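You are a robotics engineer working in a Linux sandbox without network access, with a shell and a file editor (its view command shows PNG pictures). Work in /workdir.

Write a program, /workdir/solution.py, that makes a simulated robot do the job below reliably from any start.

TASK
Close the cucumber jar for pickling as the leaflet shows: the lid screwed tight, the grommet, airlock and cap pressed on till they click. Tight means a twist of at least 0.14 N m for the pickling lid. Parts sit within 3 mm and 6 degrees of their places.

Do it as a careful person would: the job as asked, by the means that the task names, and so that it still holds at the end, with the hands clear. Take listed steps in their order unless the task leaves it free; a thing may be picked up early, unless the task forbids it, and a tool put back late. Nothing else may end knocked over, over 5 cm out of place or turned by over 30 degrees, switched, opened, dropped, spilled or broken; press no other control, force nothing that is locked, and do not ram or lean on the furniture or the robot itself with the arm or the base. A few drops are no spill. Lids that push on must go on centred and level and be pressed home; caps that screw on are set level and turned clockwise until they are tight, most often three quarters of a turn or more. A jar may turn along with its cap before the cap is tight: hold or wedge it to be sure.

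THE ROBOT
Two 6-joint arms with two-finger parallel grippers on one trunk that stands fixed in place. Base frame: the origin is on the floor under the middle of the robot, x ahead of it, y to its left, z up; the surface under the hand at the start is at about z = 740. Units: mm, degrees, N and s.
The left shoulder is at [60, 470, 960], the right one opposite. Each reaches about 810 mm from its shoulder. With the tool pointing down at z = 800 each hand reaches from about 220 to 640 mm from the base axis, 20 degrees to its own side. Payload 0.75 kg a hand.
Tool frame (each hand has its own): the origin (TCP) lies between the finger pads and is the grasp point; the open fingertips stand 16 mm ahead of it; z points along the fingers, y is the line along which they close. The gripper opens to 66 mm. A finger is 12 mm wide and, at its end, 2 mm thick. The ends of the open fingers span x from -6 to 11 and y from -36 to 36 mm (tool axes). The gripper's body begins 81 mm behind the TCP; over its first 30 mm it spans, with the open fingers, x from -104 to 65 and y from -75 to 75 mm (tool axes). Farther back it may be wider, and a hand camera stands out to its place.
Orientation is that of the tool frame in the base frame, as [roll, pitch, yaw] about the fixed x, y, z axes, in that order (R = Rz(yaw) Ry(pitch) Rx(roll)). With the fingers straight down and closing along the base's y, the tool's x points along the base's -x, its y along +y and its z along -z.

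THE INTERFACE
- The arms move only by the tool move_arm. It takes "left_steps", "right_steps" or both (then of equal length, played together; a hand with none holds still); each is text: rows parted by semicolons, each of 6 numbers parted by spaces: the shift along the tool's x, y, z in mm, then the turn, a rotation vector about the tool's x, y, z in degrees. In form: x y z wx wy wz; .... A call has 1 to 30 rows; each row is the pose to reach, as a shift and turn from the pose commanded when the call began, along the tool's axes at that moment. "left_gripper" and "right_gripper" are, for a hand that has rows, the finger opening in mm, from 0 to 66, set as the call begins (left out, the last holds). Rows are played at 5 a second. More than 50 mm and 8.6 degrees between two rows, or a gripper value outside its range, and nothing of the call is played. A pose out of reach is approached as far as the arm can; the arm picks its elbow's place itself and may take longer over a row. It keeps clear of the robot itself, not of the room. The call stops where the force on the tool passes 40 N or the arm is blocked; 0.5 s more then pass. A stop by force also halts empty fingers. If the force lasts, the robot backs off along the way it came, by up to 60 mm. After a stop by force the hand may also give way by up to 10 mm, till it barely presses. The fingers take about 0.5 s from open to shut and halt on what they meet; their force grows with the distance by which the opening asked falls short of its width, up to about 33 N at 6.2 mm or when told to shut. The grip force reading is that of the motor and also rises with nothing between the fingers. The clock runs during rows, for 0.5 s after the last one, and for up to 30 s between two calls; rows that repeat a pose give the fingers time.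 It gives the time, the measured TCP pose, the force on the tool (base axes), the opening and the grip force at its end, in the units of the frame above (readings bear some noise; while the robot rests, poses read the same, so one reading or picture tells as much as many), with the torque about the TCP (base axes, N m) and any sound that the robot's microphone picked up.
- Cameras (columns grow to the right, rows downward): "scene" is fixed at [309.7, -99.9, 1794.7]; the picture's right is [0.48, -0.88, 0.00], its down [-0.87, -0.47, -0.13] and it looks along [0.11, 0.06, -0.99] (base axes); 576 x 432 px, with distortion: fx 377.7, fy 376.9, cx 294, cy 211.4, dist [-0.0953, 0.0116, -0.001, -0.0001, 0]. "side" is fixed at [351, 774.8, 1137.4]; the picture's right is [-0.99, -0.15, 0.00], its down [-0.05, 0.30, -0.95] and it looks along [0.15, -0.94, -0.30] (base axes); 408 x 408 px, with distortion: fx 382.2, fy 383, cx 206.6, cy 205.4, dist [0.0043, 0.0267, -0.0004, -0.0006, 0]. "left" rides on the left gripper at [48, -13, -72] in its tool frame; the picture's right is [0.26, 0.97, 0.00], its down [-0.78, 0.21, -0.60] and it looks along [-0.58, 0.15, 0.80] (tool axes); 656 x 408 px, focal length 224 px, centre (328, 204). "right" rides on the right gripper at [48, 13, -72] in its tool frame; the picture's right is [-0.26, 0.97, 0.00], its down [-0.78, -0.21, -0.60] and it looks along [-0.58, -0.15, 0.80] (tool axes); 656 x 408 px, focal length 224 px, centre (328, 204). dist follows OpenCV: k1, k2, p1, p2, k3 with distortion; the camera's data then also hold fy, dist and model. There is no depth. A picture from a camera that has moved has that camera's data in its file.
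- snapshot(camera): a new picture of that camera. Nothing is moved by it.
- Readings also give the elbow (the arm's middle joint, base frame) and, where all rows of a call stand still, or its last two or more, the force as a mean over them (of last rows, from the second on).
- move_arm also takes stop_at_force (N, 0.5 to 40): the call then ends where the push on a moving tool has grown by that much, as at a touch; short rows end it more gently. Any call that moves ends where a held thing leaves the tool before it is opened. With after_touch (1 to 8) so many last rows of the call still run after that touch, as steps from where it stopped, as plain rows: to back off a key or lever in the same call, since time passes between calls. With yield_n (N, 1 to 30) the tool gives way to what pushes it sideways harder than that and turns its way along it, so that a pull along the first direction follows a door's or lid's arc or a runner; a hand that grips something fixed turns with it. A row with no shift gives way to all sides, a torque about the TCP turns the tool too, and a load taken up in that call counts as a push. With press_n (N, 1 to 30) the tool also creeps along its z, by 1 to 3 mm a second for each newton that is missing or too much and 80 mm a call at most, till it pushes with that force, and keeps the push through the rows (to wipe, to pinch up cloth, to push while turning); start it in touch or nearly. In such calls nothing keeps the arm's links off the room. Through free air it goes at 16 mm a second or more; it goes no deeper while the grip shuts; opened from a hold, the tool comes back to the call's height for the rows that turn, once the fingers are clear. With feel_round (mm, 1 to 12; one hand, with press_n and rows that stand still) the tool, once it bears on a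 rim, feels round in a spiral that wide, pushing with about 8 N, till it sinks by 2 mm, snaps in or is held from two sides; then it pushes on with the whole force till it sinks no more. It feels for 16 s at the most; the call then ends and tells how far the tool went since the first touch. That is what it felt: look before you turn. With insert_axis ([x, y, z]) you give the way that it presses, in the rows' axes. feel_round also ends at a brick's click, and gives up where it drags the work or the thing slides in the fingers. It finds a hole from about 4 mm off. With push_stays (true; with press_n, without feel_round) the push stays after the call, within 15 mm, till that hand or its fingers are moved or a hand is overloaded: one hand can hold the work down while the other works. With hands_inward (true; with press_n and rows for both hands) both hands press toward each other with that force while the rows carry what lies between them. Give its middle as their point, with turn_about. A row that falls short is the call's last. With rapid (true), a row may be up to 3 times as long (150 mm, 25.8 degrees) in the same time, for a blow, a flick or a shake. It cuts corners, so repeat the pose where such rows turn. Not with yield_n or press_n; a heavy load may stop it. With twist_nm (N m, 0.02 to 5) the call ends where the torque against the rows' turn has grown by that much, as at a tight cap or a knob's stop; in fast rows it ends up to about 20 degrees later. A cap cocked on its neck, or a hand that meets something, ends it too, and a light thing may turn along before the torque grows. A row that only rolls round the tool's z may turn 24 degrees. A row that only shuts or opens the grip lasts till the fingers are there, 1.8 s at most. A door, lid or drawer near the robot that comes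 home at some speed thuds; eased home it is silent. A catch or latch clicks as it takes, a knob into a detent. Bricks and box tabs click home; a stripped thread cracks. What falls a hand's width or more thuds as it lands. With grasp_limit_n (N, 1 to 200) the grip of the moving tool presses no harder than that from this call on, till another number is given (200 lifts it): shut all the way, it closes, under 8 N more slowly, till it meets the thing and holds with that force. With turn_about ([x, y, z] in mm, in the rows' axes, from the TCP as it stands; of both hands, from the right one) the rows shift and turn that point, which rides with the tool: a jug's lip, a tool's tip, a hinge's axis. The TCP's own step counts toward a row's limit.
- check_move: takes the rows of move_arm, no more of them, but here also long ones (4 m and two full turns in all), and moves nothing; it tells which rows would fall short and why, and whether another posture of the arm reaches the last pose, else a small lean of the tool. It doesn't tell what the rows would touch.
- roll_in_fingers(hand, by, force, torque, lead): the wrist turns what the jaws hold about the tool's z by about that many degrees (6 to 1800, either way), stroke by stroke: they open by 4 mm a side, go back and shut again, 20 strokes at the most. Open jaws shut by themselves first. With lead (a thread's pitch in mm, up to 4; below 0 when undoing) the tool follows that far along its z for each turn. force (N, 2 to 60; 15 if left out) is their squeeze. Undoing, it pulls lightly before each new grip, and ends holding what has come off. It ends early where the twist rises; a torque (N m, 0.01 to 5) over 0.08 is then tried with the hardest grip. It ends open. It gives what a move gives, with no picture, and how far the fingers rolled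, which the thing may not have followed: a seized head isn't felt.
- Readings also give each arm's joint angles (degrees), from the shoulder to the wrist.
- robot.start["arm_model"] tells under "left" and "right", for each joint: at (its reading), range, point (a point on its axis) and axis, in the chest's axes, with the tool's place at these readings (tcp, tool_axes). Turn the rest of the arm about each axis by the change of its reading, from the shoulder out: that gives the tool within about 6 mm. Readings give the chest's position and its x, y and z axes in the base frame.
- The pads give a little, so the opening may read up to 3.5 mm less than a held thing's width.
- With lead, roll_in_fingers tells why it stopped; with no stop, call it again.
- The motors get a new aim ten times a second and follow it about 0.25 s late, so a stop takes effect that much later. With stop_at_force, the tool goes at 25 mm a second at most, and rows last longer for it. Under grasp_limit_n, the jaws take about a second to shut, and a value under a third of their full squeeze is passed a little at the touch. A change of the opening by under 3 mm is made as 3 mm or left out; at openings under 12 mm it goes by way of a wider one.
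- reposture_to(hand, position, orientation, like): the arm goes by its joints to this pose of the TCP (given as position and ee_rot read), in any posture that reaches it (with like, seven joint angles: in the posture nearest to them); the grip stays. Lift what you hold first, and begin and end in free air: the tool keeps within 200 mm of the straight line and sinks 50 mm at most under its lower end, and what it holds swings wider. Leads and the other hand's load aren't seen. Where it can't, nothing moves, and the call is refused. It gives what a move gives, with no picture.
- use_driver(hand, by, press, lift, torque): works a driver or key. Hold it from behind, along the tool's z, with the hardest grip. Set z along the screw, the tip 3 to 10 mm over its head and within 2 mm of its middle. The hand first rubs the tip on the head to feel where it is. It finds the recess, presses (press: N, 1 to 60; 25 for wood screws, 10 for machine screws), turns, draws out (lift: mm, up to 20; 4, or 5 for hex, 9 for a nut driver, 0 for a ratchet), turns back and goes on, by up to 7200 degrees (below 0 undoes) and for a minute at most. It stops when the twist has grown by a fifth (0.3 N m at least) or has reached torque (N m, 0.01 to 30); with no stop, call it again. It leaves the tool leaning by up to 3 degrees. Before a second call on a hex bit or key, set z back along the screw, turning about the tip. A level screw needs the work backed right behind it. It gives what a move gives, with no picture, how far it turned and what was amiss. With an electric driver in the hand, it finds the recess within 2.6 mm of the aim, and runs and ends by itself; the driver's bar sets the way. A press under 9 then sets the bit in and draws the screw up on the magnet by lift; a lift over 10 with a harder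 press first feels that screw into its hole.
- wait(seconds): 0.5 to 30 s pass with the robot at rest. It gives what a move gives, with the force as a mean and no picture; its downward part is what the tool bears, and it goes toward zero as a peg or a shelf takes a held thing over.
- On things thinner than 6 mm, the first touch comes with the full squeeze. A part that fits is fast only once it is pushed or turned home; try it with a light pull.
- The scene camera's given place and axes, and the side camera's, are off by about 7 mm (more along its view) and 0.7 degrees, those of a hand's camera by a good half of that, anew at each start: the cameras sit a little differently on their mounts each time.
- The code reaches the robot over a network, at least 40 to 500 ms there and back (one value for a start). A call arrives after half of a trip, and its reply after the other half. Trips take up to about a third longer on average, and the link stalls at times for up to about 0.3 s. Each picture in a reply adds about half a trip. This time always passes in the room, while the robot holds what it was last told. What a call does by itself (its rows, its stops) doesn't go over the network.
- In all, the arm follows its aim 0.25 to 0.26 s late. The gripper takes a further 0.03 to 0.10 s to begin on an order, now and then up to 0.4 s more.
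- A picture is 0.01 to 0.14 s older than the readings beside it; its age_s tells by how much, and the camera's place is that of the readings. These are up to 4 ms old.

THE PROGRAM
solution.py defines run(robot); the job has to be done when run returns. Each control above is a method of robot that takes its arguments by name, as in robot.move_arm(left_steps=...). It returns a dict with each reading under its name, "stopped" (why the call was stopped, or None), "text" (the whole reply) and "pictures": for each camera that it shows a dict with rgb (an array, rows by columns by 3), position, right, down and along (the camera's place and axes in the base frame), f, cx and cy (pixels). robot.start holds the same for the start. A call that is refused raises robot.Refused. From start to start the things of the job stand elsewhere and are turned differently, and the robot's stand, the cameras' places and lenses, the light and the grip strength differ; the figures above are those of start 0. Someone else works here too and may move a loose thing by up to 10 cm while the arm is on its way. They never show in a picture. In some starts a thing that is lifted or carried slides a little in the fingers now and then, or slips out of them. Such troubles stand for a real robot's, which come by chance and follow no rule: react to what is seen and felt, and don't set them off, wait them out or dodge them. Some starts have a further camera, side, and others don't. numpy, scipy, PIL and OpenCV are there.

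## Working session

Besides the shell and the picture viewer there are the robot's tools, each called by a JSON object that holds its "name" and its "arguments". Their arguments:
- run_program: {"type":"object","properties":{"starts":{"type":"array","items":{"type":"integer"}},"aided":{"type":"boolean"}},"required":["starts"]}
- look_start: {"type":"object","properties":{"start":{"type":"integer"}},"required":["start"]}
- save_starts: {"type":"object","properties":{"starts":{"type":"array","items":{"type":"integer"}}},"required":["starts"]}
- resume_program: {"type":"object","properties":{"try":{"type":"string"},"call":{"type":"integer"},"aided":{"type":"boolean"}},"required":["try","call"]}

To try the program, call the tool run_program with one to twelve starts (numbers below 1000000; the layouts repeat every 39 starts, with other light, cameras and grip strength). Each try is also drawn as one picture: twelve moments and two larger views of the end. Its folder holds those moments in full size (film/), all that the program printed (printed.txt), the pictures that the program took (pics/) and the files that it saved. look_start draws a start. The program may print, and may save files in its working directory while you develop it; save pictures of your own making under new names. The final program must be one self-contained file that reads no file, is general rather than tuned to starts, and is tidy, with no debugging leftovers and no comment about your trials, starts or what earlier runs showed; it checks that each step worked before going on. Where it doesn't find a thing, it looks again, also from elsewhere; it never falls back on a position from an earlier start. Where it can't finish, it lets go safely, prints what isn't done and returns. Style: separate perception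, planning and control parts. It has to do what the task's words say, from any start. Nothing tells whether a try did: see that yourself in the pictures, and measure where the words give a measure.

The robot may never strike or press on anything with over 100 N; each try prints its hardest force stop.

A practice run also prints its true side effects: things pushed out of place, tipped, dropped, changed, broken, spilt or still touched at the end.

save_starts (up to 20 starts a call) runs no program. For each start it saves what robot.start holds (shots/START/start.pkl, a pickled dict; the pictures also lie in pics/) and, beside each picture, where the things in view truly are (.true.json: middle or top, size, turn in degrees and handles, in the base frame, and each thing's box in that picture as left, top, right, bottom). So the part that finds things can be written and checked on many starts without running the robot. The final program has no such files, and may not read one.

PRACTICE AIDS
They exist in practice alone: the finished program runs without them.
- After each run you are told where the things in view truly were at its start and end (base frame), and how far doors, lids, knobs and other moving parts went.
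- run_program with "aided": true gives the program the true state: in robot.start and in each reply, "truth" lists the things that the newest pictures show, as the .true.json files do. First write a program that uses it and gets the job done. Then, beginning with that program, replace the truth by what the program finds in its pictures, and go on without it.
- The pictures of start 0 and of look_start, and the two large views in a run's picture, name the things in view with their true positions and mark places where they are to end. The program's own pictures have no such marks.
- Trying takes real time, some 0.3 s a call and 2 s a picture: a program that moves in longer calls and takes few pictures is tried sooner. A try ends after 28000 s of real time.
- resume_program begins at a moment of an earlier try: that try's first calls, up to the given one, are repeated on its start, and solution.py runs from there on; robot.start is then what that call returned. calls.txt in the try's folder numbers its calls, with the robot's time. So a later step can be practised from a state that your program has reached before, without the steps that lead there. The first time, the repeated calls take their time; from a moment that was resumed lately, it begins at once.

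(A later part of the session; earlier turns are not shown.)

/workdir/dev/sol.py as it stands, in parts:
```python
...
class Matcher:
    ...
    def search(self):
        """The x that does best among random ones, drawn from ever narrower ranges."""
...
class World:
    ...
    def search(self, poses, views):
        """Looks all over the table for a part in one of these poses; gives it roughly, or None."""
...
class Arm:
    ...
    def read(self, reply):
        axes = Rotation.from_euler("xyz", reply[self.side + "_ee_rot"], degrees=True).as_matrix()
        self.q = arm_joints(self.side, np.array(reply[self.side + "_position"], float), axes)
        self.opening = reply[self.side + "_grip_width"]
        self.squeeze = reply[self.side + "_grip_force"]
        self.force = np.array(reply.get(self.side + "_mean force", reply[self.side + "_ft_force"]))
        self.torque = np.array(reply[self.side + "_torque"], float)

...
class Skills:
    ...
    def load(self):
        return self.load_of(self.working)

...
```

{"name": "run_program", "arguments": {"starts": [44,1071,1016,47,48,49,50,51], "aided": true}}

```text
start 44: the program ran to its end; ended at 510 s after 301 calls; force stops 0; side effects: none; picture: runs/036_start44/film.png
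truly, at the start (base frame, mm): cucumber jar middle [336.0, -29.0, 822.0], turned -116.0 degrees; pickle press middle [465.0, -36.0, 759.0], turned -149.0 degrees; pickling weight middle [266.0, 161.0, 757.0], turned 54.0 degrees; airlock float middle [234.0, -265.0, 761.0], turned 33.0 degrees; pickling lid middle [450.0, 125.0, 758.0], turned -176.0 degrees; grommet middle [296.0, -394.0, 748.0], turned -168.0 degrees; airlock middle [514.0, -333.0, 757.0], turned 47.0 degrees; airlock cap middle [392.0, -392.0, 746.0], turned -19.0 degrees; airlock block middle [400.0, -250.0, 754.0], turned -90.0 degrees; pickling leaflet middle [647.0, -28.0, 873.0], turned -85.0 degrees
truly, at the end (base frame, mm): cucumber jar middle [336.0, -29.0, 823.0], turned -122.0 degrees; pickle press middle [337.0, -28.0, 881.0], turned -140.0 degrees; pickling weight middle [336.0, -29.0, 883.0], turned 29.0 degrees; airlock float middle [337.0, -29.0, 971.0], turned -43.0 degrees; pickling lid middle [336.0, -29.0, 909.0], turned 48.0 degrees; grommet middle [336.0, -29.0, 928.0], turned -103.0 degrees; airlock middle [336.0, -29.0, 962.0], turned -141.0 degrees; airlock cap middle [336.0, -29.0, 1007.0], turned 26.0 degrees; pinwheel middle [330.0, 806.0, 755.0], turned -100.0 degrees; pinwheel middle [250.0, 806.0, 755.0], turned 11.0 degrees
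press: in place
weight: in place
lid: tight, with a twist of 0.53 N m read at the wrist
lid: in place
grommet: in place
airlock: in place
float: in place
cap: in place

start 1071: the program ran to its end; ended at 510 s after 322 calls; force stops 0; side effects: none; picture: runs/036_start1071/film.png
truly, at the start (base frame, mm): cucumber jar middle [335.0, -132.0, 822.0], turned 168.0 degrees; pickle press middle [335.0, 268.0, 759.0], turned 107.0 degrees; pickling weight middle [292.0, 129.0, 757.0], turned 132.0 degrees; airlock float middle [298.0, -251.0, 761.0], turned -55.0 degrees; pickling lid middle [406.0, 111.0, 758.0], turned -84.0 degrees; grommet middle [300.0, 36.0, 748.0], turned -20.0 degrees; airlock middle [425.0, -392.0, 757.0], turned -123.0 degrees; airlock cap middle [417.0, -481.0, 746.0], turned -2.0 degrees; airlock block middle [400.0, -250.0, 754.0], turned -90.0 degrees; pickling leaflet middle [621.0, -46.0, 873.0], turned -91.0 degrees
truly, at the end (base frame, mm): cucumber jar middle [335.0, -132.0, 822.0], turned 167.0 degrees; pickle press middle [335.0, -130.0, 881.0], turned 106.0 degrees; pickling weight middle [335.0, -130.0, 883.0], turned 112.0 degrees; airlock float middle [333.0, -134.0, 971.0], turned -33.0 degrees; pickling lid middle [335.0, -132.0, 909.0], turned 162.0 degrees; grommet middle [335.0, -132.0, 928.0], turned -33.0 degrees; airlock middle [335.0, -132.0, 962.0], turned -115.0 degrees; airlock cap middle [335.0, -132.0, 1007.0], turned 48.0 degrees
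press: the press is not where it was
press: in place
weight: in place
lid: tight, with a twist of 0.40 N m read at the wrist
lid: in place
grommet: in place
airlock: in place
float: in place
cap: in place

start 1016: the program ran to its end; ended at 502 s after 373 calls; force stops 0; side effects: none; picture: runs/036_start1016/film.png
truly, at the start (base frame, mm): cucumber jar middle [510.0, -70.0, 822.0], turned 93.0 degrees; pickle press middle [268.0, -89.0, 759.0], turned 20.0 degrees; pickling weight middle [370.0, 138.0, 757.0], turned 16.0 degrees; airlock float middle [490.0, -235.0, 761.0], turned -56.0 degrees; pickling lid middle [493.0, 73.0, 758.0], turned -170.0 degrees; grommet middle [583.0, -159.0, 748.0], turned -101.0 degrees; airlock middle [408.0, -94.0, 757.0], turned 4.0 degrees; airlock cap middle [570.0, -348.0, 746.0], turned -119.0 degrees; airlock block middle [450.0, -350.0, 754.0], turned -90.0 degrees; pickling leaflet middle [744.0, -72.0, 873.0], turned -81.0 degrees
truly, at the end (base frame, mm): cucumber jar middle [511.0, -73.0, 823.0], turned 88.0 degrees; pickle press middle [511.0, -72.0, 881.0], turned 3.0 degrees; pickling weight middle [512.0, -72.0, 883.0], turned -6.0 degrees; airlock float middle [510.0, -75.0, 972.0], turned -9.0 degrees; pickling lid middle [511.0, -73.0, 909.0], turned 80.0 degrees; grommet middle [511.0, -73.0, 928.0], turned -117.0 degrees; airlock middle [511.0, -73.0, 963.0], turned 149.0 degrees; airlock cap middle [511.0, -73.0, 1007.0], turned -61.0 degrees; pinwheel middle [300.0, 706.0, 755.0], turned 11.0 degrees; pinwheel middle [380.0, 706.0, 755.0], turned -100.0 degrees; airlock block middle [450.0, -350.0, 754.0], turned -90.0 degrees; pinwheel middle [460.0, 706.0,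 755.0], turned 8.0 degrees; baking sheet middle [380.0, 745.0, 744.0], turned -90.0 degrees; pinwheel middle [300.0, 784.0, 755.0], turned -45.0 degrees; pinwheel middle [380.0, 784.0, 755.0], turned 94.0 degrees
press: in place
weight: in place
lid: tight, with a twist of 0.51 N m read at the wrist
lid: in place
grommet: in place
airlock: in place
float: in place
cap: in place

start 47: the program ran to its end; ended at 539 s after 367 calls; force stops 0; side effects: none; picture: runs/036_start47/film.png
truly, at the start (base frame, mm): cucumber jar middle [360.0, -204.0, 822.0], turned 0.0 degrees; pickle press middle [304.0, -3.0, 759.0], turned 143.0 degrees; pickling weight middle [466.0, -28.0, 757.0], turned 79.0 degrees; airlock float middle [242.0, -221.0, 761.0], turned -93.0 degrees; pickling lid middle [444.0, 150.0, 758.0], turned -113.0 degrees; grommet middle [220.0, -278.0, 748.0], turned -26.0 degrees; airlock middle [248.0, -142.0, 757.0], turned -169.0 degrees; airlock cap middle [357.0, -438.0, 746.0], turned 133.0 degrees; airlock block middle [400.0, -350.0, 754.0], turned -90.0 degrees; pickling leaflet middle [679.0, -50.0, 873.0], turned -103.0 degrees
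truly, at the end (base frame, mm): cucumber jar middle [360.0, -203.0, 822.0], turned -4.0 degrees; pickle press middle [359.0, -202.0, 881.0], turned 118.0 degrees; pickling weight middle [359.0, -202.0, 883.0], turned 70.0 degrees; airlock float middle [359.0, -204.0, 971.0], turned -112.0 degrees; pickling lid middle [360.0, -203.0, 909.0], turned 109.0 degrees; grommet middle [360.0, -203.0, 928.0], turned 61.0 degrees; airlock middle [360.0, -203.0, 962.0], turned -129.0 degrees; airlock cap middle [360.0, -203.0, 1007.0], turned 139.0 degrees; pinwheel middle [330.0, 706.0, 755.0], turned -100.0 degrees; pinwheel middle [250.0, 706.0, 755.0], turned 11.0 degrees; pinwheel middle [410.0, 706.0, 755.0], turned 8.0 degrees; airlock block middle [400.0, -350.0, 754.0], turned -90.0 degrees; baking sheet middle [330.0, 745.0, 744.0], turned -90.0 degrees; pinwheel middle [330.0, 784.0, 755.0], turned 94.0 degrees; pinwheel middle [410.0, 784.0, 755.0], turned -111.0 degrees
press: in place
weight: in place
lid: the lid is not where it was
lid: tight, with a twist of 0.67 N m read at the wrist
lid: in place
grommet: the arm did not get there: stopped in row 8 (right hand): the held thing left the tool; the commanded pose is now the measured one
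grommet: in place
airlock: in place
float: in place
cap: in place

start 48: the program ran to its end; ended at 477 s after 323 calls; force stops 0; side effects: none; picture: runs/036_start48/film.png
truly, at the start (base frame, mm): cucumber jar middle [337.0, -137.0, 822.0], turned -139.0 degrees; pickle press middle [362.0, 14.0, 759.0], turned -112.0 degrees; pickling weight middle [294.0, 165.0, 757.0], turned -97.0 degrees; airlock float middle [515.0, -36.0, 761.0], turned 72.0 degrees; pickling lid middle [443.0, 184.0, 758.0], turned -95.0 degrees; grommet middle [462.0, -65.0, 748.0], turned 57.0 degrees; airlock middle [486.0, -164.0, 757.0], turned 76.0 degrees; airlock cap middle [292.0, -326.0, 746.0], turned -105.0 degrees; airlock block middle [450.0, -250.0, 754.0], turned -90.0 degrees
truly, at the end (base frame, mm): cucumber jar middle [338.0, -137.0, 822.0], turned -139.0 degrees; pickle press middle [338.0, -136.0, 881.0], turned -118.0 degrees; pickling weight middle [337.0, -137.0, 883.0], turned -115.0 degrees; airlock float middle [338.0, -137.0, 971.0], turned 60.0 degrees; pickling lid middle [338.0, -137.0, 909.0], turned 87.0 degrees; grommet middle [338.0, -137.0, 928.0], turned 65.0 degrees; airlock middle [338.0, -137.0, 962.0], turned -38.0 degrees; airlock cap middle [338.0, -137.0, 1007.0], turned -85.0 degrees; pinwheel middle [300.0, 806.0, 755.0], turned 11.0 degrees
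press: in place
weight: in place
lid: tight, with a twist of 0.51 N m read at the wrist
lid: in place
grommet: in place
airlock: in place
float: in place
cap: in place

start 49: the program ran to its end; ended at 698 s after 427 calls; force stops 0; side effects: none; picture: runs/036_start49/film.png
truly, at the start (base frame, mm): cucumber jar middle [571.0, -78.0, 822.0], turned 169.0 degrees; pickle press middle [552.0, 41.0, 759.0], turned 105.0 degrees; pickling weight middle [349.0, 41.0, 757.0], turned 142.0 degrees; airlock float middle [385.0, -59.0, 761.0], turned 3.0 degrees; pickling lid middle [501.0, 310.0, 758.0], turned -103.0 degrees; grommet middle [473.0, -85.0, 748.0], turned -56.0 degrees; airlock middle [389.0, -144.0, 757.0], turned -56.0 degrees; airlock cap middle [620.0, -212.0, 746.0], turned 92.0 degrees; airlock block middle [500.0, -200.0, 754.0], turned -90.0 degrees
truly, at the end (base frame, mm): cucumber jar middle [571.0, -77.0, 822.0], turned 169.0 degrees; pickle press middle [572.0, -78.0, 881.0], turned 85.0 degrees; pickling weight middle [571.0, -78.0, 883.0], turned 129.0 degrees; airlock float middle [572.0, -77.0, 971.0], turned -86.0 degrees; pickling lid middle [571.0, -77.0, 909.0], turned 118.0 degrees; grommet middle [571.0, -77.0, 928.0], turned -89.0 degrees; airlock middle [571.0, -77.0, 962.0], turned -83.0 degrees; airlock cap middle [571.0, -77.0, 1007.0], turned 81.0 degrees
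press: in place
weight: the arm did not get there: stopped in row 6 (right hand): the held thing left the tool; the commanded pose is now the measured one
weight: in place
lid: tight, with a twist of 0.57 N m read at the wrist
lid: in place
grommet: in place
airlock: in place
float: in place
cap: in place

start 50: the program ran to its end; ended at 452 s after 308 calls; force stops 0; side effects: none; picture: runs/036_start50/film.png
truly, at the start (base frame, mm): cucumber jar middle [402.0, 122.0, 822.0], turned 19.0 degrees; pickle press middle [452.0, 319.0, 759.0], turned 84.0 degrees; pickling weight middle [583.0, 283.0, 757.0], turned -75.0 degrees; airlock float middle [491.0, -35.0, 761.0], turned -8.0 degrees; pickling lid middle [612.0, 140.0, 758.0], turned -12.0 degrees; grommet middle [426.0, -301.0, 748.0], turned -141.0 degrees; airlock middle [336.0, -2.0, 757.0], turned 35.0 degrees; airlock cap middle [575.0, -125.0, 746.0], turned 26.0 degrees; airlock block middle [500.0, -200.0, 754.0], turned -90.0 degrees
truly, at the end (base frame, mm): cucumber jar middle [402.0, 121.0, 822.0], turned 18.0 degrees; pickle press middle [402.0, 121.0, 881.0], turned 62.0 degrees; pickling weight middle [402.0, 121.0, 883.0], turned -104.0 degrees; airlock float middle [404.0, 120.0, 971.0], turned -23.0 degrees; pickling lid middle [402.0, 121.0, 909.0], turned -132.0 degrees; grommet middle [402.0, 121.0, 928.0], turned 155.0 degrees; airlock middle [402.0, 121.0, 962.0], turned -98.0 degrees; airlock cap middle [402.0, 121.0, 1007.0], turned 59.0 degrees
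press: in place
weight: in place
lid: tight, with a twist of 0.65 N m read at the wrist
lid: in place
grommet: in place
airlock: in place
float: in place
cap: in place

start 51: the program ran to its end; ended at 506 s after 349 calls; force stops 0; side effects: none; picture: runs/036_start51/film.png
truly, at the start (base frame, mm): cucumber jar middle [386.0, -48.0, 822.0], turned 1.0 degrees; pickle press middle [421.0, 75.0, 759.0], turned 105.0 degrees; pickling weight middle [561.0, 170.0, 757.0], turned -126.0 degrees; airlock float middle [257.0, -129.0, 761.0], turned 89.0 degrees; pickling lid middle [481.0, -200.0, 758.0], turned 90.0 degrees; grommet middle [577.0, -172.0, 748.0], turned 77.0 degrees; airlock middle [335.0, -178.0, 757.0], turned 136.0 degrees; airlock cap middle [525.0, -395.0, 746.0], turned -101.0 degrees; airlock block middle [450.0, -300.0, 754.0], turned -90.0 degrees; pickling leaflet middle [736.0, -51.0, 873.0], turned -92.0 degrees
truly, at the end (base frame, mm): cucumber jar middle [386.0, -51.0, 823.0], turned -9.0 degrees; pickle press middle [387.0, -50.0, 881.0], turned 96.0 degrees; pickling weight middle [388.0, -51.0, 883.0], turned -167.0 degrees; airlock float middle [386.0, -51.0, 971.0], turned 79.0 degrees; pickling lid middle [386.0, -51.0, 909.0], turned -3.0 degrees; grommet middle [386.0, -51.0, 928.0], turned 103.0 degrees; airlock middle [386.0, -51.0, 962.0], turned -42.0 degrees; airlock cap middle [386.0, -51.0, 1007.0], turned -60.0 degrees; pinwheel middle [300.0, 756.0, 755.0], turned 11.0 degrees; pinwheel middle [380.0, 756.0, 755.0], turned -100.0 degrees; pinwheel middle [460.0, 756.0, 755.0], turned 8.0 degrees
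press: the press is not where it was
press: in place
weight: in place
lid: tight, with a twist of 0.66 N m read at the wrist
lid: in place
grommet: in place
airlock: in place
float: the float does not show in its place
float: in place
cap: in place
```

```bash
cd /workdir; cat > dev/t_float.py <<'E'
"""t_float.py run-prefix..: the float's true offset from the airlock before release, after it and at the end."""
import sys,glob,pickle,re,numpy as np
for run in sorted(sum((glob.glob(f'/workdir/runs/{p}*') for p in sys.argv[1:]),[])):
    try: f=open(run+'/rec.pkl','rb')
    except Exception: continue
    T={};H=[]
    while True:
        try: n,kw,r=pickle.load(f)
        except Exception: break
        for t in r.get('truth') or []: T[t['name']]=t
        H.append((T.get('airlock float'),T.get('airlock')))
    log=open(run+'/log.txt').read().splitlines()
    a=[i for i,l in enumerate(log) if 'CHECKPOINT float' in l]; b=[i for i,l in enumerate(log) if 'CHECKPOINT cap' in l]
    if not b: continue
    part=log[a[0]:b[0]]; lv=max(i for i,l in enumerate(part) if 'LEAVE' in l)
    op=next(int(l.split()[0]) for l in part[lv:] if ' mv ' in l and float(re.search(r' g ([\d.]+)',l).group(1))>25)
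    off=[l.split('off')[1] for l in part if ' off ' in l and int(l.split()[0])<op][-1]
    d=lambda n:(np.array(H[n][0]['centre'])-H[n][1]['centre'])[:2].astype(int)
    fit=[l for l in part if ' float ' in l and 'fit' in l]
    held=[l for l in fit if int(l.split()[0])<op][-1]
    print(run[-12:],'aim',off.ljust(18),'held',d(op-1),'t',H[op-1][0]['tilt'],'open',d(op),'ck',d(int(log[b[0]].split()[0])),'end',d(len(H)-1),'| heldfit',held.split(' d ')[1].split('foot')[0],'| seen',fit[-1].split('float')[1].split(']')[0])
E
python3 dev/t_float.py 029 030 036
```

```text
/029_start29 aim  [-0.  -0.5 -1.6]  held [ 0 -1] t 0 open [ 0 -2] ck [ 0 -2] end [ 0 -2] | heldfit [ 0.2  0.1 -0.1] 0.7 deg  | seen  0.66/1.00/0.76 d [-0.1 -1.1  0. 
/029_start32 aim  [0.1 0.3 1.2]     held [0 0] t 2 open [-1 -1] ck [-1 -1] end [-1 -1] | heldfit [-0.3 -0.6 -0.5] 0.7 deg  | seen  0.78/0.77/0.88 d [0.9 0.7 2.3
/029_start33 aim  [ 0.2 -0.6  0.6]  held [1 1] t 1 open [1 1] ck [1 1] end [1 1] | heldfit [-0.5  0.1 -0.1] 1.9 deg  | seen  0.98/1.00/1.00 d [0.4 0.4 0.2
/029_start34 aim  [-0.2 -0.2 -1.6]  held [1 0] t 1 open [1 0] ck [1 0] end [1 0] | heldfit [ 0.6  0.4 -0.8] 0.7 deg  | seen  0.94/1.00/1.00 d [0.6 0.5 0.2
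/029_start35 aim  [-0.3  0.2 -1.5]  held [0 1] t 1 open [0 0] ck [0 0] end [0 0] | heldfit [ 0.4 -0.1 -0.5] 0.7 deg  | seen  0.67/1.00/0.88 d [-0.4 -0.2  1.1
/029_start36 aim  [-0.5  0.3  0.9]  held [ 0 -1] t 1 open [0 0] ck [0 0] end [0 0] | heldfit [0.1 0.2 0.2] 0.4 deg  | seen  0.72/1.00/0.32 d [0.3 2.2 2.4
/029_start37 aim  [-0.2 -0.2  0.1]  held [-1 -1] t 0 open [-1 -1] ck [-1 -1] end [-1 -1] | heldfit [-0.1  0.1 -1.3] 0.4 deg  | seen  0.66/1.00/0.96 d [-0.7 -0.9  0.9
/029_start38 aim  [-0.4  0.2  1.1]  held [0 1] t 1 open [0 1] ck [0 1] end [0 1] | heldfit [ 0.4  0.1 -0.1] 0.4 deg  | seen  0.88/1.00/1.00 d [ 0.   0.4 -0.5
/030_start39 aim  [-0.1 -0.5  0.7]  held [0 0] t 0 open [0 0] ck [0 0] end [0 0] | heldfit [-0.   0.2  0. ] 0.2 deg  | seen  0.89/1.00/1.00 d [-0.9 -0.   3.2
/030_start40 aim  [ 0.1 -0.1  0.1]  held [0 0] t 0 open [0 0] ck [0 0] end [0 0] | heldfit [-0.4 -0.1 -1.4] 2.7 deg  | seen  0.90/1.00/1.00 d [0.4 0.4 1.5
/030_start41 aim  [ 0.1 -0.2  1.3]  held [-1  0] t 1 open [-1 -1] ck [-1 -1] end [-1 -1] | heldfit [ 0.7  0.4 -0.9] 0.9 deg  | seen  0.75/0.90/0.88 d [ 1.6  0.7 -1.9
/030_start42 aim  [ 0.2  0.4 -0.7]  held [-1  0] t 0 open [-1  0] ck [-1  0] end [-1 -1] | heldfit [ 0.1 -0.3 -0.3] 0.5 deg  | seen  0.80/0.87/0.75 d [0.1 0.3 0.6
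/030_start43 aim  [0.3 0.1 1.2]     held [0 0] t 2 open [ 0 -1] ck [ 0 -1] end [ 0 -1] | heldfit [ 0.2 -0.  -0. ] 0.4 deg  | seen  0.76/1.00/1.00 d [ 0.2 -0.7  0.2
/030_start45 aim  [-0.3  0.2  1.4]  held [-1 -1] t 0 open [-1 -1] ck [-1 -1] end [-1 -1] | heldfit [-0.4 -0.2  0.1] 0.5 deg  | seen  0.97/0.78/1.00 d [-0.4 -0.2  0.3
/030_start46 aim  [ 0.  -0.5  0.4]  held [-2 -1] t 1 open [-2 -1] ck [-2 -1] end [-1  1] | heldfit [ 0.6  0.6 -1.6] 1.0 deg  | seen  0.96/0.50/0.79 d [ 0.9  0.2 -2. 
36_start1016 aim  [ 0.1 -0.1 -3.7]  held [-2 -1] t 2 open [-1 -2] ck [-1 -2] end [-1 -2] | heldfit [ 0.4  0.2 -0.4] 0.4 deg  | seen  0.79/1.00/0.85 d [ 1.5 -0.4  0.3
36_start1071 aim  [-0.2 -0.7 -0.2]  held [-1 -1] t 0 open [-2 -2] ck [-2 -2] end [-2 -2] | heldfit [-0.1 -0.3 -0.9] 0.7 deg  | seen  0.87/1.00/1.00 d [-2.1 -2.  -0.4
/036_start44 aim  [-0.2  0.3 -1. ]  held [0 1] t 1 open [1 0] ck [1 0] end [1 0] | heldfit [0.5 0.3 0.2] 0.6 deg  | seen  0.64/1.00/0.88 d [-0.7 -0.1  2.9
/036_start47 aim  [ 0.2 -0.9 -1.5]  held [ 0 -1] t 1 open [-1 -2] ck [-1 -2] end [-1 -1] | heldfit [ 0.3 -0.3 -0.8] 0.7 deg  | seen  0.93/1.00/0.96 d [-1.4 -0.8  2.9
/036_start48 aim  [ 0.2 -0.  -0.7]  held [0 0] t 1 open [0 0] ck [0 0] end [0 0] | heldfit [ 0.5  0.7 -0.1] 0.5 deg  | seen  0.99/1.00/1.00 d [ 0.8 -0.1  1.6
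/036_start49 aim  [ 0.3 -0.5  0.5]  held [ 0 -1] t 1 open [1 0] ck [1 0] end [1 0] | heldfit [ 0.3 -0.  -0.2] 0.2 deg  | seen  0.87/0.59/0.63 d [ 1.9  0.2 -0.5
/036_start50 aim  [ 0.1 -0.   1. ]  held [ 2 -1] t 0 open [ 2 -1] ck [ 2 -1] end [ 2 -1] | heldfit [ 1.4 -1.7  0. ] 1.0 deg  | seen  0.60/1.00/0.95 d [ 1.9 -1.8  2.4
/036_start51 aim  [-0.3  0.2 -0.6]  held [-1  0] t 0 open [0 0] ck [0 0] end [0 0] | heldfit [ 0.3  0.6 -0.3] 0.7 deg  | seen  0.66/0.89/0.87 d [ 1.4  1.8 -0.5
```

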